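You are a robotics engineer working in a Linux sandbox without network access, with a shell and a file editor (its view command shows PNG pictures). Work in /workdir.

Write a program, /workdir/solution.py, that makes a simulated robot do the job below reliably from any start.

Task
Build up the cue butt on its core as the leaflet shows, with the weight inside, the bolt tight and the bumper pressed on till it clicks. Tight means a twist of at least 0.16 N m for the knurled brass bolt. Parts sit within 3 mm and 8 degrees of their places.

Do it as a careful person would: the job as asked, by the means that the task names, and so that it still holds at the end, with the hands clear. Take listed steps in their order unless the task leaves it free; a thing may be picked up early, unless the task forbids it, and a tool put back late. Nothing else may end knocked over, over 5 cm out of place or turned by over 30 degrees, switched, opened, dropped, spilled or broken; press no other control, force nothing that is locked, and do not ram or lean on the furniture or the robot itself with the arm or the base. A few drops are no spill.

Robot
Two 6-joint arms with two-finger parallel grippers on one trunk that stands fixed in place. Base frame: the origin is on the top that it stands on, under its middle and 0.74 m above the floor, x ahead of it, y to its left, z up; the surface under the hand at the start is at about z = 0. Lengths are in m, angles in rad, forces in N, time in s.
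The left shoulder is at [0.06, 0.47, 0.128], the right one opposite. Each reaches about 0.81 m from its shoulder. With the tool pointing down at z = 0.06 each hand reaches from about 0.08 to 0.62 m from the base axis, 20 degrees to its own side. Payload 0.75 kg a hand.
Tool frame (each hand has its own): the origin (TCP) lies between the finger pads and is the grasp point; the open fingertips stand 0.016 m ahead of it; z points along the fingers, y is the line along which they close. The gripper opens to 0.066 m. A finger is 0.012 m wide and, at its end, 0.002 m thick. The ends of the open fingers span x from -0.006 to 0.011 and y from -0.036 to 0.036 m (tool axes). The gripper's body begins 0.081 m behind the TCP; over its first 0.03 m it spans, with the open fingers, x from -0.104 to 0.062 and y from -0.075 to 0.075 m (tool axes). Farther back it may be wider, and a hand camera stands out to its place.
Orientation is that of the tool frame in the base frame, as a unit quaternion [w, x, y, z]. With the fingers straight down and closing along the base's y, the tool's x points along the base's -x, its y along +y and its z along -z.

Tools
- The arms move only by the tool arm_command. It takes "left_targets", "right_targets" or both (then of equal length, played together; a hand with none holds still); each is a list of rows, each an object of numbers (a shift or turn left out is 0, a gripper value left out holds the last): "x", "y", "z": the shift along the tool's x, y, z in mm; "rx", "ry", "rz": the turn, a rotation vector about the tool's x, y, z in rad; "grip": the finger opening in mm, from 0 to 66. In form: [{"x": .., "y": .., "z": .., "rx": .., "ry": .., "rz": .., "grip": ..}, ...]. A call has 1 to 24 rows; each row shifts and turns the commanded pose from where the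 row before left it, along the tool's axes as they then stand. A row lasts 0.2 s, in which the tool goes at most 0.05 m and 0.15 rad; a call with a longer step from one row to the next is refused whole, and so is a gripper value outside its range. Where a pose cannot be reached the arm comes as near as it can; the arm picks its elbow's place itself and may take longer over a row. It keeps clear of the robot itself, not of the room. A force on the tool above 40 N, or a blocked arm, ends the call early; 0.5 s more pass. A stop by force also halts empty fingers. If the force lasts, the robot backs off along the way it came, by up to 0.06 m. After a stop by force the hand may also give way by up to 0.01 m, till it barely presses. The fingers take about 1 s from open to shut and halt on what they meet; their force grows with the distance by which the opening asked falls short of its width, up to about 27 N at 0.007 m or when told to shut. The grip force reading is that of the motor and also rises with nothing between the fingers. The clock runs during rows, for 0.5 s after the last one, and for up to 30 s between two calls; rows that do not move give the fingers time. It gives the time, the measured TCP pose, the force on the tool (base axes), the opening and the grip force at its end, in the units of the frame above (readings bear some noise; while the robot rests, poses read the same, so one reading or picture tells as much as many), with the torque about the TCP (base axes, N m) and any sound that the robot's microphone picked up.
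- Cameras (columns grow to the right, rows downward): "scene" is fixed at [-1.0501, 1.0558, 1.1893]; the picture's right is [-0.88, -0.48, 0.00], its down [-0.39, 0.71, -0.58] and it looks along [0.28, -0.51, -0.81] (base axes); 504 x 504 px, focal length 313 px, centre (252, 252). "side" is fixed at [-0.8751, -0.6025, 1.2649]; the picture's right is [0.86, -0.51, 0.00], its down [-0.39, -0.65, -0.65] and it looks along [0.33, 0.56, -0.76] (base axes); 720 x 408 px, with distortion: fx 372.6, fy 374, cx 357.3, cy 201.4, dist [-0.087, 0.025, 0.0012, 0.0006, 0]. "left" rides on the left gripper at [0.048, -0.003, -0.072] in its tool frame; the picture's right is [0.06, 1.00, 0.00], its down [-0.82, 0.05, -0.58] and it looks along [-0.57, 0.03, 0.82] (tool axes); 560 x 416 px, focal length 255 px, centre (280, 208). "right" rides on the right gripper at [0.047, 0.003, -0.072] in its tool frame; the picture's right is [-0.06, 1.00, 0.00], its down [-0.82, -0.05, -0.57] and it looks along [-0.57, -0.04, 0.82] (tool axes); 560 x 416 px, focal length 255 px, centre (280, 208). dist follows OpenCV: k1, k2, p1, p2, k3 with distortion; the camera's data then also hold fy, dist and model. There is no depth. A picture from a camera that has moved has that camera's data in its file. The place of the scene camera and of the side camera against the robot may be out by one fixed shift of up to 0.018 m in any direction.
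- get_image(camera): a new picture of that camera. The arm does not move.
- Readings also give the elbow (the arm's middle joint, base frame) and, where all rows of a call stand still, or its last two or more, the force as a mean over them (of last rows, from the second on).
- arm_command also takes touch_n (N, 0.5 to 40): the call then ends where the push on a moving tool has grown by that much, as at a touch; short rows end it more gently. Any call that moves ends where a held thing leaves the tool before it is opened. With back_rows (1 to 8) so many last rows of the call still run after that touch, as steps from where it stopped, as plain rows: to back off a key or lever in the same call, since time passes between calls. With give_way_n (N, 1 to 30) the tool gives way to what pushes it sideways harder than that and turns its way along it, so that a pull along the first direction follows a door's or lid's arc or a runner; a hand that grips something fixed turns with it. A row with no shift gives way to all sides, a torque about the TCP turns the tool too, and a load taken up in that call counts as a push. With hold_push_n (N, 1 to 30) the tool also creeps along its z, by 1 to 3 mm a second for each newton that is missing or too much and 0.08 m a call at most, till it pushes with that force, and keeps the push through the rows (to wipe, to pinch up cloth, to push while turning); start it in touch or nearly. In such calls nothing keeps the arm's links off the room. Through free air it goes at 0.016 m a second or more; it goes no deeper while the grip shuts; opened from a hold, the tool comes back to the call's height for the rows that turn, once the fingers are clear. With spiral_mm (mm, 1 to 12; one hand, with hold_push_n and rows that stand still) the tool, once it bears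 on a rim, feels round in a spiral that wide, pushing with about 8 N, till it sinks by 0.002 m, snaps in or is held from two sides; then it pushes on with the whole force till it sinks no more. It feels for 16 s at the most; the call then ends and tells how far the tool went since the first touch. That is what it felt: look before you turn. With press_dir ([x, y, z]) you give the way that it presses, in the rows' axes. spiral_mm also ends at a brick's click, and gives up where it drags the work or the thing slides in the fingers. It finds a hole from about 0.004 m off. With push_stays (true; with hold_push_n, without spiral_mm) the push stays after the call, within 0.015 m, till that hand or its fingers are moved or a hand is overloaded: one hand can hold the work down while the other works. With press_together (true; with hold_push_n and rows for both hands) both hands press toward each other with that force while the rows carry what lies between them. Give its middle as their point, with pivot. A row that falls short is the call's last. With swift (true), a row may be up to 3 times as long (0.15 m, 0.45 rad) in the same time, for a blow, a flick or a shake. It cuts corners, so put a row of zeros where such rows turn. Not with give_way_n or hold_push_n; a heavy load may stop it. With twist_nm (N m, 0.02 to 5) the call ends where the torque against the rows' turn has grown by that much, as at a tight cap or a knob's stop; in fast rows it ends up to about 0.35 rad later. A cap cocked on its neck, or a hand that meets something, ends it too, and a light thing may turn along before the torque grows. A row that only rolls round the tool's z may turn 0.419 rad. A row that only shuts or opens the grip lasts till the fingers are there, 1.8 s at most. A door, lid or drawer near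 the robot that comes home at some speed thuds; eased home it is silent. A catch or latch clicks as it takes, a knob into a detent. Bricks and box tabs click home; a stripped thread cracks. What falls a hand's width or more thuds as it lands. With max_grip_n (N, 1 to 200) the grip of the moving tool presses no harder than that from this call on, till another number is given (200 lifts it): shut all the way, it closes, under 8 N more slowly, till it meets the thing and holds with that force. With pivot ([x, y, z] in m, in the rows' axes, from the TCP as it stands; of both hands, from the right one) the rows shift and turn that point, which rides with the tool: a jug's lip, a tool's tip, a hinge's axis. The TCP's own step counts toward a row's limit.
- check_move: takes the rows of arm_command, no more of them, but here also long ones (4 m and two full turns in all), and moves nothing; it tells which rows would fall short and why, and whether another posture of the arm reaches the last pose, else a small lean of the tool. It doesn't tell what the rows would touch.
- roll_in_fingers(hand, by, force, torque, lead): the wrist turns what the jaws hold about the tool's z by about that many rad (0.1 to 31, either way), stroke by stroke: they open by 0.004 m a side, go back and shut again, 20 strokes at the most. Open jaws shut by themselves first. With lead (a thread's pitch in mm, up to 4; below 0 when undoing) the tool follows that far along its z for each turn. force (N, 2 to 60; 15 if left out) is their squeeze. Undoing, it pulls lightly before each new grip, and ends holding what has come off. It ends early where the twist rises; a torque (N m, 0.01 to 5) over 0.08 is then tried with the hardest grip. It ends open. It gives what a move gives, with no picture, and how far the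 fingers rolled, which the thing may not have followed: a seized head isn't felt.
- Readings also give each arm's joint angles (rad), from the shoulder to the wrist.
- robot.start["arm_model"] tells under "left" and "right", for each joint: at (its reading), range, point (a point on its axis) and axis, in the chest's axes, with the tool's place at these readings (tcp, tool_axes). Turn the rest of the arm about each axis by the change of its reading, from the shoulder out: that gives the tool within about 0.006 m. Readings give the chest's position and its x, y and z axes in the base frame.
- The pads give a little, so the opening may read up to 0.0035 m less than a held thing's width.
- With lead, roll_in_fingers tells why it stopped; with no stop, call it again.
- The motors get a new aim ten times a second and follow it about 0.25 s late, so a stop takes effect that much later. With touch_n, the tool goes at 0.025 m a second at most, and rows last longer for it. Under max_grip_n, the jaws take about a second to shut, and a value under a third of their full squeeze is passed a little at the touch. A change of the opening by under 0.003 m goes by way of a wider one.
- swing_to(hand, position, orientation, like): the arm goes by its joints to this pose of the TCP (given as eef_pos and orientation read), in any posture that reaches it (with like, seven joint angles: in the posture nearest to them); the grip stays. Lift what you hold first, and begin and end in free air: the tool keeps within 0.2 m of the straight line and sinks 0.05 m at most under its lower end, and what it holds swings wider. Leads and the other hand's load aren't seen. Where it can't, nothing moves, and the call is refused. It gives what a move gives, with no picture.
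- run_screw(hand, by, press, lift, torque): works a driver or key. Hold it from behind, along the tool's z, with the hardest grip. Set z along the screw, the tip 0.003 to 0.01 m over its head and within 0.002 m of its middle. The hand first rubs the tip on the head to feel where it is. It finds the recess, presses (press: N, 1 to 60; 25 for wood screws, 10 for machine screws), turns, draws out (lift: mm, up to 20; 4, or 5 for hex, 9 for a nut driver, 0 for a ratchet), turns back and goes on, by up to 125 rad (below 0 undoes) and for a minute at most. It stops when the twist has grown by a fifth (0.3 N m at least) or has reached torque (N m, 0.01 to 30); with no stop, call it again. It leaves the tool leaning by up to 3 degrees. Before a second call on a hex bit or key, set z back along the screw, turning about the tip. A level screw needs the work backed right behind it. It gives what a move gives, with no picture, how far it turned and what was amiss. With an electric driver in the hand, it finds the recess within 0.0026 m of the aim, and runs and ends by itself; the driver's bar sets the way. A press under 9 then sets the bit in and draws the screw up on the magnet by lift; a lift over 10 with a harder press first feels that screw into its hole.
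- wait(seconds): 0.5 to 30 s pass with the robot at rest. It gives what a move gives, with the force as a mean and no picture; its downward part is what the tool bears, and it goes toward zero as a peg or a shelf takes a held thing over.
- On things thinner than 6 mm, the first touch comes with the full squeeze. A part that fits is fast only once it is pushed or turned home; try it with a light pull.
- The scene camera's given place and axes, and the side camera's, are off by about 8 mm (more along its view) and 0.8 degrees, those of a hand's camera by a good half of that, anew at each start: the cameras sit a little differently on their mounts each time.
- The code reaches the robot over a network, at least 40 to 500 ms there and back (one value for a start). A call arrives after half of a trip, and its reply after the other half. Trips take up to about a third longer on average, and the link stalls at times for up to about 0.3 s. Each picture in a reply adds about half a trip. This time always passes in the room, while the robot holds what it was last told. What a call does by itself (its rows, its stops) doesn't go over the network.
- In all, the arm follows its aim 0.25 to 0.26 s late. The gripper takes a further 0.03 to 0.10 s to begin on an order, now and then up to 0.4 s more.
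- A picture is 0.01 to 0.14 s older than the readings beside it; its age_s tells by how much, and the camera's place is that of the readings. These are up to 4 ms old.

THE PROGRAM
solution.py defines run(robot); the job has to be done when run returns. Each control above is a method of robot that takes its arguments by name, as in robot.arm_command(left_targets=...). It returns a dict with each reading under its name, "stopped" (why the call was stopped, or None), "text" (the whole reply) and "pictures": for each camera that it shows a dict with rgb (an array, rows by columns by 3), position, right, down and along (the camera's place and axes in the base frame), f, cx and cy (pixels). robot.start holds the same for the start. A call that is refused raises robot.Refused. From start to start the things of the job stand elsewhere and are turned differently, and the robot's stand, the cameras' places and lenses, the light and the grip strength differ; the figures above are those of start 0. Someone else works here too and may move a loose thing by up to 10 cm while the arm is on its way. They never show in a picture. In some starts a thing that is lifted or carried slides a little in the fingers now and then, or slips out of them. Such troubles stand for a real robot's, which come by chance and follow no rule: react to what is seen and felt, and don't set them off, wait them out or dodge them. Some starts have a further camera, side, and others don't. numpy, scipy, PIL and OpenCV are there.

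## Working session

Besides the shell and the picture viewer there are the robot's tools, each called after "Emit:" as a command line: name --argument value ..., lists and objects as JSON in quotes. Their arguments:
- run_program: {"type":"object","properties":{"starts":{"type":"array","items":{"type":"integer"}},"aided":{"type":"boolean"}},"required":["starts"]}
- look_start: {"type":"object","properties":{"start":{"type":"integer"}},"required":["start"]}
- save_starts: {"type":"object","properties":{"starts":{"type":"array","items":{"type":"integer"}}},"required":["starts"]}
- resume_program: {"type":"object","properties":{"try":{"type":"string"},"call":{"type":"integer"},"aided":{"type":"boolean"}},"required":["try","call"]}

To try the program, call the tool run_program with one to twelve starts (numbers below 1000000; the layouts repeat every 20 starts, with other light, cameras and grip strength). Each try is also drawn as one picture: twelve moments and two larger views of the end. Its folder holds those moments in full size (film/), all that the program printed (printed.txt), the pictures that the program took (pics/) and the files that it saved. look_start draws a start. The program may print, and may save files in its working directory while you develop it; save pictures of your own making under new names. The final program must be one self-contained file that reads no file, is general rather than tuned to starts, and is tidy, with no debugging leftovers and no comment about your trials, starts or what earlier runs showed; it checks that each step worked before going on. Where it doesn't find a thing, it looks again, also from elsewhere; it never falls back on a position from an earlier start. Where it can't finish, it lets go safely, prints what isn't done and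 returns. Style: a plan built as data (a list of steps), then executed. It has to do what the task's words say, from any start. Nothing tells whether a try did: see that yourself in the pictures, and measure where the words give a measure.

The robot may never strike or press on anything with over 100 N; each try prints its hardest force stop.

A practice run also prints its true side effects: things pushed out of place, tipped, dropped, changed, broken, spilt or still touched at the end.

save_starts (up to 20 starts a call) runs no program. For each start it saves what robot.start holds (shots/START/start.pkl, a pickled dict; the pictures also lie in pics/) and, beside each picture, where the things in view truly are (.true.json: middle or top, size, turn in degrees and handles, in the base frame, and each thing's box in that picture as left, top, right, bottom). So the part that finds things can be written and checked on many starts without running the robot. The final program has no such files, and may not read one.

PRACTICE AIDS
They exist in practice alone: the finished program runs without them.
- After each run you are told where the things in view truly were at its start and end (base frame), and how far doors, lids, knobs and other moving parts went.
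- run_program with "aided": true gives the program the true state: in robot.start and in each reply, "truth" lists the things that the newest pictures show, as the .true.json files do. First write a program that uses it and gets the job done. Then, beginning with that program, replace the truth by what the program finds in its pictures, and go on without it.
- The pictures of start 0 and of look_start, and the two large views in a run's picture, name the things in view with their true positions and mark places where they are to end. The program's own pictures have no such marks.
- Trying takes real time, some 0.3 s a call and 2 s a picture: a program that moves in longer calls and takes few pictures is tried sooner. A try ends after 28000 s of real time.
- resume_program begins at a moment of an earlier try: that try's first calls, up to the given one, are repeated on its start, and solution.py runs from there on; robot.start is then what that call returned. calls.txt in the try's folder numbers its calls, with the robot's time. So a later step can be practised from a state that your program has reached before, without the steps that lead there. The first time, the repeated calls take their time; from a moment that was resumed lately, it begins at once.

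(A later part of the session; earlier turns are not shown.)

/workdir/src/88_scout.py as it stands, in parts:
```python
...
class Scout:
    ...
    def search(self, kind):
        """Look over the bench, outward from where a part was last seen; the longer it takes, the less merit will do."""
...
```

View /workdir/v/a.png

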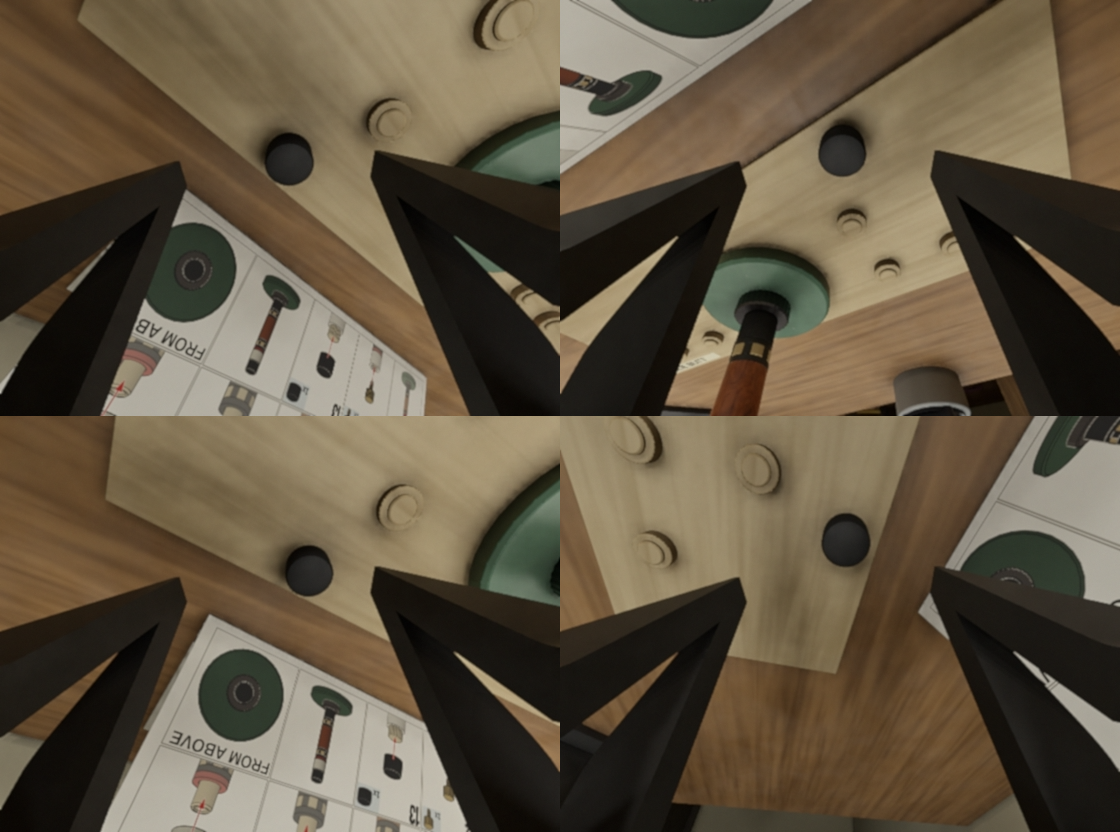

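```bash
cd /workdir; for f in runs/02[2345]_*/notes.txt; do grep -B1 -A1 " SLID" $f | grep -v " SLID" | sed "s|^|$(echo $f | cut -c6-16) |" | grep -v "^.* --$" | cut -c1-190; done | head -70
```

```text
024_start20 93 load [2.2 -0.0 9.7] [0.2 -0.0 0.1] [0.9 -0.4] (0.45 91) slid [-0.2 -0.1 0.9] [1.2 -0.4] (0.56 89) 30.10 err[4 1 1]T0
024_start20 95 load [2.0 -0.1 10.6] [0.0 -0.0 0.0] [0.6 -0.3] (0.54 89) slid [-0.1 0.0 0.5] [0.8 -0.5] (0.55 89) 29.50 err[2 0 1]T1
024_start20 122 load [2.0 0.0 9.4] [1.1 0.1 0.8] [-1.2 1.2] (0.55 91) slid [-0.1 -0.0 3.2] [0.8 0.5] (0.72 92) 29.10 err[3 1 3]T0
024_start20 122 holder [0.2 0.5 -0.1] (0.73 199) (0.69 216)
024_start20 177 load [3.7 0.0 15.7] [-0.4 -0.1 0.7] [-9.7 -0.1] (0.50 110) slid [-0.9 -0.1 1.3] [-9.9 -0.1] (0.65 110) 29.10 err[3 2 3]T1
024_start20 179 load [2.9 -0.1 17.0] [0.0 0.0 -0.0] [-9.9 -0.1] (0.57 111) slid [-0.1 0.0 0.9] [-10.3 -0.1] (0.39 110) 29.10 err[2 1 2]T0
024_start20 262 load [2.5 -0.0 9.0] [-0.2 0.1 0.5] [0.5 0.4] (0.53 91) slid [-0.8 0.1 1.5] [1.0 0.5] (0.66 89) 29.80 err[1 1 1]T0
024_start20 265 load [1.7 0.1 10.5] [0.0 -0.1 -0.0] [1.4 0.7] (0.54 90) slid [-0.0 -0.1 0.1] [1.7 0.5] (0.54 90) 29.80 err[4 2 0]T1
024_start25 86 load [3.4 -0.0 10.2] [0.7 -0.0 1.3] [1.0 0.0] (0.23 96) slid [-0.0 -0.1 2.7] [1.1 0.0] (0.49 93) 29.40 err[6 0 3]T1
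024_start25 88 load [3.3 -0.1 12.9] [0.1 -0.0 -0.1] [1.0 0.0] (0.45 94) slid [-0.2 -0.1 0.4] [1.2 0.1] (0.57 93) 29.40 err[6 1 1]T0
024_start25 88 holder [0.1 0.3 -0.7] (0.57 182) (0.54 169)
024_start25 135 load [1.6 -0.0 10.7] [-0.2 -0.1 0.4] [1.5 -0.1] (0.35 92) slid [-0.9 -0.1 1.7] [2.2 -0.4] (0.58 91) 29.80 err[5 1 1]T2
024_start25 137 load [0.7 -0.1 12.4] [0.2 0.0 -0.4] [1.6 -0.5] (0.56 90) slid [0.0 0.0 -0.1] [1.6 -0.5] (0.61 91) 29.80 err[5 1 1]T1
024_start26 108 load [2.4 -0.0 8.5] [-0.0 0.1 1.0] [-0.1 0.1] (0.59 92) slid [-0.6 0.1 2.1] [0.1 -0.0] (0.72 93) 29.10 err[-3 1 -0]T1
024_start26 110 load [1.7 0.1 10.6] [0.2 0.0 -0.2] [0.7 0.0] (0.64 91) slid [0.3 -0.0 -0.4] [0.3 0.1] (0.66 93) 29.10 err[-3 1 -1]T1
024_start26 172 load [2.4 0.0 9.4] [0.2 0.1 -0.4] [1.1 -0.2] (0.31 94) slid [-0.4 0.1 0.8] [2.4 -0.4] (0.45 95) 30.00 err[-3 1 0]T2
024_start26 174 load [2.1 0.1 10.1] [0.4 -0.0 -0.8] [1.2 -0.3] (0.37 94) slid [0.3 -0.0 -0.4] [0.7 -1.0] (0.39 94) 30.00 err[-2 1 -0]T2
024_start29 168 load [2.6 0.0 10.3] [0.2 0.0 0.0] [2.0 0.0] (0.33 93) slid [-0.4 0.0 1.1] [3.0 -0.2] (0.45 92) 29.90 err[-1 -0 2]T1
024_start29 168 holder [-0.1 0.5 0.7] (0.79 203) (0.77 206)
024_start29 317 load [2.7 0.0 10.4] [-0.1 0.0 0.4] [0.2 0.3] (0.47 92) slid [-1.1 -0.0 2.2] [1.4 0.5] (0.62 92) 29.90 err[0 -0 2]T1
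024_start29 319 load [1.7 -0.0 12.6] [0.4 0.1 -0.6] [0.3 0.4] (0.64 92) slid [0.7 -0.0 -1.1] [2.1 0.1] (0.45 92) 29.90 err[0 -1 1]T1
024_start30 239 load [0.1 -0.0 8.4] [0.9 -0.0 1.9] [-10.9 0.2] (0.59 85) slid [-0.6 0.1 4.7] [-9.8 0.3] (0.76 84) 28.90 err[8 4 4]T1
024_start30 239 over [-0.9 -0.2 0.6] 0.67 true[0 0 -0]T1
024_start30 369 load [8.1 -0.0 17.5] [0.1 -0.1 -0.8] [-21.6 1.0] (0.50 46) slid [1.3 -0.0 -3.2] [-20.2 1.2] (0.64 44) 8.60 err[6 3 -0]T1
024_start30 372 load [9.4 -0.0 14.3] [0.0 0.0 -0.1] [-20.2 1.0] (0.86 44) slid [0.1 0.0 -0.2] [-20.1 1.0] (0.86 46) 8.60 err[3 3 1]T1
024_start31 122 load [2.2 0.0 9.3] [-0.2 0.2 -0.6] [0.4 -0.0] (0.52 93) slid [0.4 0.2 -1.7] [-0.0 0.7] (0.63 94) 29.90 err[-2 -3 -1]T1
024_start31 124 load [2.6 0.2 7.5] [0.1 0.0 -0.1] [-0.1 1.2] (0.65 95) slid [0.1 -0.0 -0.1] [-0.0 1.5] (0.64 94) 29.90 err[-2 -3 0]T1
024_start31 267 load [2.4 -0.0 9.8] [0.3 0.0 0.1] [1.3 0.1] (0.34 92) slid [-0.5 0.0 1.8] [2.5 -0.4] (0.48 90) 29.90 err[-1 -1 3]T1
024_start31 269 load [1.9 0.0 11.6] [0.0 -0.1 -0.4] [1.3 -0.5] (0.72 91) slid [-0.1 -0.1 -0.2] [0.7 -0.5] (0.77 89) 29.90 err[-1 -1 1]T1
024_start31 324 load [1.3 0.0 8.8] [0.1 -0.2 -0.3] [0.2 -0.4] (0.56 87) slid [0.4 -0.1 -0.7] [0.1 -0.1] (0.68 88) 30.10 err[-1 -1 0]T0
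024_start31 324 holder [-0.5 0.9 -0.4] (0.78 190) (0.76 203)
024_start32 167 load [3.9 0.0 9.9] [0.4 0.0 -0.1] [1.7 -0.6] (0.25 92) slid [-0.1 0.0 1.1] [2.0 -1.1] (0.40 92) 29.50 err[-5 3 2]T1
024_start32 167 holder [-0.5 -0.0 0.5] (0.77 198) (0.78 191)
024_start32 252 load [2.9 -0.0 10.5] [-0.2 -0.0 1.6] [6.8 -0.2] (0.28 92) slid [-0.7 -0.2 0.7] [13.9 -0.8] (0.58 91) 29.30 err[-5 3 -1]T6
024_start32 252 over [-0.9 0.1 3.9] 6.69 true[0 0 5]T6
024_start32 317 load [1.5 0.0 10.9] [1.0 -0.1 0.6] [10.2 0.6] (0.38 95) slid [0.0 -0.1 2.5] [10.9 1.8] (0.52 93) 29.20 err[-5 0 2]T0
024_start32 319 load [1.5 -0.1 13.4] [0.2 -0.2 0.0] [14.1 1.9] (0.48 94) slid [-0.2 -0.2 0.8] [14.7 2.0] (0.53 93) 29.20 err[-5 1 0]T0
024_start32 352 load [3.2 0.0 9.0] [-0.1 -0.0 0.9] [-0.3 0.0] (0.63 91) slid [-0.8 -0.0 2.1] [-0.6 -0.1] (0.76 89) 29.90 err[-4 3 2]T2
024_start32 354 load [2.5 -0.0 11.2] [0.1 -0.0 -0.1] [-0.7 -0.3] (0.79 90) slid [0.1 -0.0 -0.2] [-0.9 -0.4] (0.79 90) 29.90 err[-5 3 2]T1
024_start33 161 load [2.1 -0.0 10.8] [0.2 0.1 0.8] [1.5 0.0] (0.58 60) slid [-0.2 0.1 1.5] [1.9 0.2] (0.71 58) 29.40 err[-3 -1 1]T1
024_start33 161 in 10.00 [0.5 -0.3 -8.4] 0.42 true[0 0 -7]T1
024_start33 268 load [4.3 0.0 12.4] [0.6 0.1 1.3] [-7.4 0.4] (0.52 73) slid [-0.8 -0.1 3.9] [-6.4 -0.1] (0.76 64) 29.10 err[-2 -1 2]T1
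024_start33 268 in 10.00 [-1.6 -1.0 -10.8] 1.42 true[0 -1 -9]T1
024_start34 87 load [2.5 -0.0 9.6] [-0.1 0.0 0.6] [0.3 -0.2] (0.61 91) slid [-0.8 0.1 2.2] [1.0 -0.5] (0.73 91) 29.30 err[7 -1 1]T0
024_start34 89 load [1.7 0.1 11.7] [0.3 -0.1 -0.5] [0.8 -0.4] (0.64 93) slid [0.5 -0.1 -0.8] [0.9 0.0] (0.60 91) 29.30 err[6 0 -0]T1
024_start34 147 load [2.5 0.0 9.7] [-0.2 0.1 0.2] [0.7 -0.0] (0.65 51) slid [-0.6 0.1 1.2] [0.7 -0.3] (0.78 50) 29.70 err[6 -1 0]T1
024_start34 147 in 10.00 [0.8 -0.4 -10.4] 1.04 true[0 0 -9]T1
024_start34 164 load [3.3 -0.0 13.9] [0.7 -0.1 0.1] [0.9 -0.1] (0.33 101) slid [-1.1 0.1 6.6] [-0.3 -0.2] (0.75 104) 29.30 err[7 -2 6]T1
024_start34 166 load [2.2 0.1 20.5] [0.1 0.0 -0.1] [-0.3 -0.0] (0.78 104) slid [-0.0 0.0 -0.0] [-0.3 -0.1] (0.79 103) 29.30 err[7 -1 -0]T0
024_start34 189 load [4.8 -0.0 10.9] [-0.1 0.0 0.2] [-9.1 -0.7] (0.46 94) slid [-0.4 0.1 0.8] [-9.0 -0.8] (0.57 96) 29.10 err[6 0 0]T0
024_start34 189 holder [1.5 1.5 0.3] (0.69 130) (0.66 110)
024_start34 273 load [3.3 -0.0 10.1] [0.0 -0.0 0.4] [-0.5 0.4] (0.53 95) slid [-0.4 0.0 1.4] [-0.5 0.4] (0.67 94) 29.90 err[7 -0 1]T1
024_start34 275 load [2.9 0.0 11.5] [-0.0 -0.0 -0.1] [-0.4 0.1] (0.68 93) slid [-0.0 0.0 0.0] [-0.4 0.0] (0.70 95) 29.90 err[7 -1 1]T1
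024_start34 343 load [13.2 0.0 18.1] [0.6 -0.0 0.4] [-56.1 -0.3] (0.56 78) slid [2.1 -0.0 -1.7] [-56.4 -0.3] (0.77 79) 8.90 err[8 -2 2]T177
024_start34 343 over [-2.0 0.1 3.2] 1.84 true[-2 0 5]T177
024_start35 290 load [3.7 0.0 10.7] [-0.3 0.0 0.7] [-1.0 -0.1] (0.51 100) slid [-0.7 0.0 1.6] [-1.5 -0.5] (0.67 101) 30.10 err[3 -1 1]T1
024_start35 292 load [2.9 0.0 12.3] [0.1 0.1 -0.0] [-0.5 0.1] (0.60 100) slid [0.0 0.1 0.0] [-0.5 0.4] (0.63 101) 30.10 err[2 -2 1]T1
024_start35 319 load [0.5 0.0 10.5] [-1.0 -0.0 0.8] [21.6 -0.4] (0.60 73) slid [-0.4 -0.0 1.2] [16.9 -0.4] (0.73 85) 29.10 err[2 -1 2]T5
024_start35 319 holder [-0.6 0.8 -0.1] (0.78 189) (0.79 166)
024_start36 110 load [3.7 0.0 9.5] [-0.1 0.1 0.4] [0.0 0.8] (0.69 53) slid [-0.7 -0.1 1.4] [-0.1 0.5] (0.81 46) 29.40 err[1 3 2]T1
024_start36 110 in 10.00 [0.4 -0.8 -12.7] 0.64 true[0 -1 -13]T1
024_start36 161 load [0.2 0.0 9.6] [-0.1 -0.0 0.7] [0.5 0.4] (0.74 66) slid [-0.8 -0.1 1.8] [0.9 0.4] (0.85 52) 29.90 err[2 1 1]T1
024_start36 161 in 10.00 [0.1 0.4 -10.6] 0.75 true[0 0 -11]T1
024_start36 218 load [2.0 0.0 10.4] [-0.2 0.1 0.9] [-0.5 0.6] (0.73 61) slid [-0.9 -0.1 2.1] [-0.0 0.9] (0.84 51) 29.20 err[2 1 1]T1
024_start36 218 in 10.00 [-0.3 0.4 -11.0] 0.52 true[0 0 -10]T1
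024_start42 187 load [3.1 0.0 14.1] [0.1 0.1 1.6] [0.2 0.1] (0.57 103) slid [-0.7 0.1 3.0] [-0.1 0.1] (0.69 102) 29.30 err[-4 4 1]T0
024_start42 187 over [-0.0 -0.0 0.8] 0.52 true[0 -1 3]T0
024_start42 202 load [3.9 0.0 12.4] [-0.7 0.0 0.9] [-10.2 0.2] (0.55 91) slid [-1.5 0.1 2.5] [-9.8 0.3] (0.73 92) 29.80 err[-4 2 2]T1
024_start42 205 load [2.3 0.1 14.9] [0.1 -0.1 -0.1] [-9.8 0.2] (0.77 93) slid [0.2 -0.1 -0.2] [-9.9 0.1] (0.78 92) 29.80 err[-4 2 1]T1
024_start42 278 load [5.3 0.0 12.3] [-0.2 -0.0 0.4] [-10.0 0.5] (0.60 73) slid [-0.5 -0.0 1.1] [-10.2 0.5] (0.73 73) 29.20 err[-4 3 1]T1
```

```bash
cd /workdir; grep -hE "BLOCKED|RELAY|SETBACK|LOOK FAILED" runs/025_start{24,38,44,39,66,46,23,27,47}/notes.txt | cut -c1-150; n=$(grep -n "STEP 13" runs/025_start44/notes.txt | cut -d: -f1); tail -n +$n runs/025_start44/notes.txt | grep -E "cup|examined|accepted|pick|RELAY|hover" | cut -c1-130 | head -60
```

```text
515 RELAY -inf [66.0 -222.0 7.4] [-0.0 -0.0 -1.0]
538 RELAY -inf [246.0 -384.0 15.9] [-0.5 0.9 0.0]
585 BLOCKED bumper
598 BLOCKED bumper
622 BLOCKED bumper
647 BLOCKED bumper
667 BLOCKED bumper
683 BLOCKED bumper
689 SETBACK press the bumper on Setback('the bumper keeps meeting the edge of the core')
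391 SETBACK stand the bolt in the core Setback('the fingers missed the bolt')
528 RELAY -inf [66.0 -222.0 7.4] [-0.0 -0.0 -1.0]
551 RELAY -inf [246.0 -384.0 15.9] [-0.5 0.9 0.0]
575 RELAY -inf [66.0 -222.0 7.4] [-0.0 -0.0 -1.0]
598 RELAY -inf [246.0 -384.0 15.9] [-0.5 0.9 0.0]
612 SETBACK press the bumper on Setback('the bumper could not be turned the right way up')
628 RELAY -inf [66.0 -222.0 15.9] [1.0 0.0 0.0]
170 RELAY -inf [66.0 138.0 16.2] [-1.0 0.0 0.0]
528 RELAY -inf [66.0 -222.0 7.4] [-0.0 -0.0 -1.0]
528 pick bumper right -1.58 [0.4 0.0 -0.9] 44.40
530 hover [1.4 -0.5 -0.9] (0.80 90) 0.80 err[1 0 1]T169
533 hover [1.5 -0.7 -2.4] (0.81 110) 0.81 err[2 -0 -0]T169
551 cup 0.93 1.03
551 cup 0.80 2.29
551 examined bumper [67.5 -221.9 9.4] bumper 0.72 179.32 err[2 0 2]T180
551 accepted bumper 0.72 err[2 0 2]T180
551 RELAY -inf [246.0 -384.0 15.9] [-0.5 0.9 0.0]
551 pick bumper right -0.11 [0.6 0.3 -0.8] 44.40
553 hover [-2.2 -0.4 1.3] (0.86 101) 0.86 err[-0 -0 3]T180
556 hover [-2.4 -0.4 1.8] (0.86 114) 0.86 err[-0 -0 3]T180
575 cup 0.92 1.05
575 cup 0.92 1.95
575 examined bumper [236.1 -354.0 8.7] bumper 0.63 179.48 err[2 -1 -4]T180
575 accepted bumper 0.63 err[2 -1 -4]T180
575 RELAY -inf [66.0 -222.0 7.4] [-0.0 -0.0 -1.0]
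575 pick bumper right -0.32 [-0.0 -0.0 -1.0] 44.40
577 hover [0.3 0.8 4.9] (0.70 101) 0.70 err[3 0 1]T180
580 hover [0.1 0.6 5.6] (0.64 115) 0.52 err[3 0 2]T180
598 cup 0.93 0.98
598 cup 0.81 2.21
598 examined bumper [67.6 -223.6 9.3] bumper 0.69 179.41 err[2 0 1]T180
598 accepted bumper 0.69 err[2 0 1]T180
598 RELAY -inf [246.0 -384.0 15.9] [-0.5 0.9 0.0]
598 pick bumper right -0.33 [0.5 0.3 -0.8] 44.40
601 hover [-2.0 -0.2 2.0] (0.85 102) 0.85 err[-0 -0 3]T180
604 hover [-2.1 -0.4 2.5] (0.87 114) 0.87 err[-0 -0 3]T180
628 cup 0.85 2.06
628 cup 0.88 0.94
628 examined bumper [240.9 -353.3 8.2] bumper 0.63 173.79 err[2 -0 -1]T180
628 accepted bumper 0.63 err[2 -0 -1]T180
628 RELAY -inf [66.0 -222.0 15.9] [1.0 0.0 0.0]
628 pick bumper right -0.40 [0.1 -0.6 -0.8] 44.40
630 hover [0.0 1.1 2.1] (0.77 95) 0.75 err[2 1 1]T180
633 hover [0.0 1.2 2.7] (0.77 111) 0.73 err[2 1 1]T180
651 cup -0.19 1.44
651 cup -0.62 1.48
651 examined bumper [70.6 -223.7 14.6] bumper 0.47 90.56 err[1 1 -1]T90
651 accepted bumper 0.47 err[1 1 -1]T90
651 pick bumper right 0.70 [-0.5 -0.0 -0.9] 44.40
653 hover [0.4 -0.3 2.0] (0.57 130) 0.56 err[1 0 1]T90
655 hover [0.9 -0.2 3.8] (0.40 155) 0.37 err[2 1 3]T90
```

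```bash
cd /workdir; python - <<'E'
import glob,re,collections
D=collections.defaultdict(list)
for f in sorted(glob.glob('runs/02[45]_*/notes.txt')):
    kind=None
    for l in open(f):
        m=re.search(r' pick (\w+)',l)
        if m: kind=m[1]
        m=re.search(r'lowered (\S+) (\S+) \[(\S+) (\S+) (\S+)\]',l)
        if m and float(m[1])>12: D[kind].append((round(float(m[1])+float(m[5]),1),f[6:16]))
for k,v in D.items(): print(k,len(v),sorted(v)[::-1][:7])
E
sed -n '/^5[6-9][0-9] /p;/^60[0-9] /p' runs/025_start24/notes.txt | cut -c1-175 | head -34; sed -n '/^38[3-9] /p;/^39[0-9] /p' runs/025_start38/notes.txt | cut -c1-150 | head
```

```text
black 94 [(2.8, '24_start36'), (2.7, '24_start20'), (2.3, '25_start39'), (2.2, '24_start34'), (2.1, '25_start37'), (2.0, '24_start20'), (1.8, '25_start28')]
checked 47 [(4.5, '24_start35'), (3.3, '24_start36'), (2.1, '24_start32'), (1.7, '24_start33'), (1.7, '24_start33'), (1.4, '25_start24'), (1.4, '24_start36')]
sleeve 23 [(3.6, '25_start21'), (2.7, '24_start20'), (2.3, '25_start28'), (2.3, '24_start32'), (2.0, '25_start38'), (2.0, '25_start37'), (1.7, '24_start42')]
red 23 [(2.0, '24_start36'), (1.8, '25_start27'), (1.7, '25_start24'), (1.2, '25_start28'), (1.1, '24_start33'), (0.9, '25_start47'), (0.8, '25_start38')]
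cap 23 [(2.4, '25_start46'), (2.2, '24_start25'), (2.1, '25_start47'), (1.6, '25_start21'), (1.6, '24_start34'), (1.2, '24_start33'), (0.8, '24_start32')]
weight 23 [(15.0, '25_start21'), (12.9, '25_start47'), (8.1, '25_start28'), (4.8, '24_start34'), (1.7, '25_start37'), (1.4, '24_start25'), (1.3, '25_start27')]
561 cup -0.48 0.26
561 cup 0.30 0.17
561 examined bumper [251.4 -371.6 11.5] bumper 0.42 90.45 err[2 -1 -3]T90
561 accepted bumper 0.42 err[2 -1 -3]T90
561 pick bumper right 0.91 [-0.3 0.5 -0.8] 44.40
564 hover [3.6 -3.9 2.7] (0.70 119) 0.45 err[6 -5 -1]T90
566 hover [2.8 -3.0 1.9] (0.57 124) 0.31 err[5 -4 -1]T90
567 at [-1.5 -1.9 -1.1]
568 shut [-2.1 -1.9 -0.6] 29.60 31.10
570 load [3.1 0.0 9.8] [-0.4 -0.0 -0.6] [45.1 0.3] (0.64 84) slid [0.5 -0.0 -3.1] [40.6 0.5] (0.73 83) 29.60 err[6 -5 -1]T91
573 load [3.1 0.0 9.8] [-0.3 -0.0 -0.7] [45.1 0.4] (0.73 86) slid [-6.1 -0.0 5.9] [46.4 0.2] (0.68 94) 29.60 err[2 -0 2]T177
575 load [3.1 0.0 9.8] [-0.2 -0.0 -0.8] [45.1 0.3] (0.73 86) slid [-6.1 -0.1 5.9] [46.5 0.3] (0.66 94) 29.60 err[2 -1 2]T179
575 holder [-2.4 0.1 -0.2] (0.87 111) (0.75 205)
575 top [0.0 -0.0 0.3] (0.81 74) (0.65 88) [0.0 0.1 0.1] (0.80 44) (0.58 46) err[1 -0 0]T0
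581 load [3.1 0.0 9.8] [-0.2 -0.0 -0.8] [45.2 0.3] (0.77 86) slid [0.1 -0.0 -1.5] [45.2 0.2] (0.82 85) 29.60 err[2 -0 2]T180
581 over [0.3 0.1 4.4] 0.60 true[0 0 17]T180
583 load [3.1 0.0 9.8] [-0.2 -0.0 -0.8] [45.2 0.2] (0.75 85) slid [-0.0 -0.0 -1.2] [45.2 0.2] (0.82 85) 29.60 err[2 -0 2]T178
583 in 10.00 [0.7 0.0 0.9] 1.02 true[0 0 13]T178
585 load [3.1 0.0 9.8] [-0.2 -0.1 -0.8] [45.2 0.1] (0.76 85) slid [0.1 -0.1 -1.5] [45.2 0.0] (0.80 86) 29.60 err[2 -1 1]T178
585 in 17.00 [1.2 0.6 0.8] 2.03 true[1 1 14]T178
585 BLOCKED bumper
587 load [3.1 0.0 9.8] [-0.2 -0.1 -0.8] [45.2 0.2] (0.77 86) slid [0.1 -0.1 -1.4] [45.2 0.1] (0.82 86) 29.60 err[2 -1 2]T179
589 load [3.1 0.0 9.8] [-0.2 -0.0 -0.8] [45.2 0.3] (0.76 84) slid [-6.1 -0.0 5.8] [46.6 0.0] (0.66 94) 29.60 err[2 -0 2]T179
591 load [3.1 0.0 9.8] [-0.2 -0.1 -0.8] [45.2 0.3] (0.73 86) slid [-6.1 -0.1 5.9] [46.5 0.1] (0.67 94) 29.60 err[2 -1 2]T180
591 holder [0.6 0.0 -0.6] (0.87 132) (0.78 181)
591 top [-0.0 -0.0 -0.2] (0.84 85) (0.68 86) [0.1 0.1 -0.3] (0.82 46) (0.66 46) err[1 -0 -1]T0
594 load [3.1 0.0 9.8] [-0.2 -0.1 -0.8] [45.3 0.1] (0.77 85) slid [0.1 -0.1 -1.5] [45.2 0.1] (0.82 86) 29.60 err[2 -0 2]T180
594 over [0.1 -0.1 3.6] 0.32 true[0 0 15]T180
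596 load [3.1 0.0 9.8] [-0.2 -0.1 -0.8] [45.3 0.2] (0.75 85) slid [0.2 -0.1 -1.5] [45.3 0.1] (0.81 86) 29.60 err[2 -1 2]T178
596 in 10.00 [0.7 0.6 2.3] 1.40 true[0 1 13]T178
598 load [3.1 0.0 9.8] [-0.2 -0.0 -0.8] [45.3 0.1] (0.78 85) slid [0.2 -0.1 -1.5] [45.3 0.0] (0.80 86) 29.60 err[2 -0 1]T177
598 in 17.00 [1.5 1.4 2.3] 2.18 true[1 1 14]T177
598 BLOCKED bumper
600 load [3.1 0.0 9.8] [-0.2 -0.1 -0.8] [45.3 0.1] (0.76 85) slid [0.1 -0.1 -1.4] [45.2 0.1] (0.80 85) 29.60 err[2 -0 2]T179
387 hover [7.4 -2.5 -2.5] (0.33 116) 0.33 err[-2 7 -5]T90
389 hover [7.3 -2.3 -2.6] (0.33 135) 0.29 err[-2 7 -5]T90
390 at [1.1 -1.4 -1.4]
391 SETBACK stand the bolt in the core Setback('the fingers missed the bolt')
```

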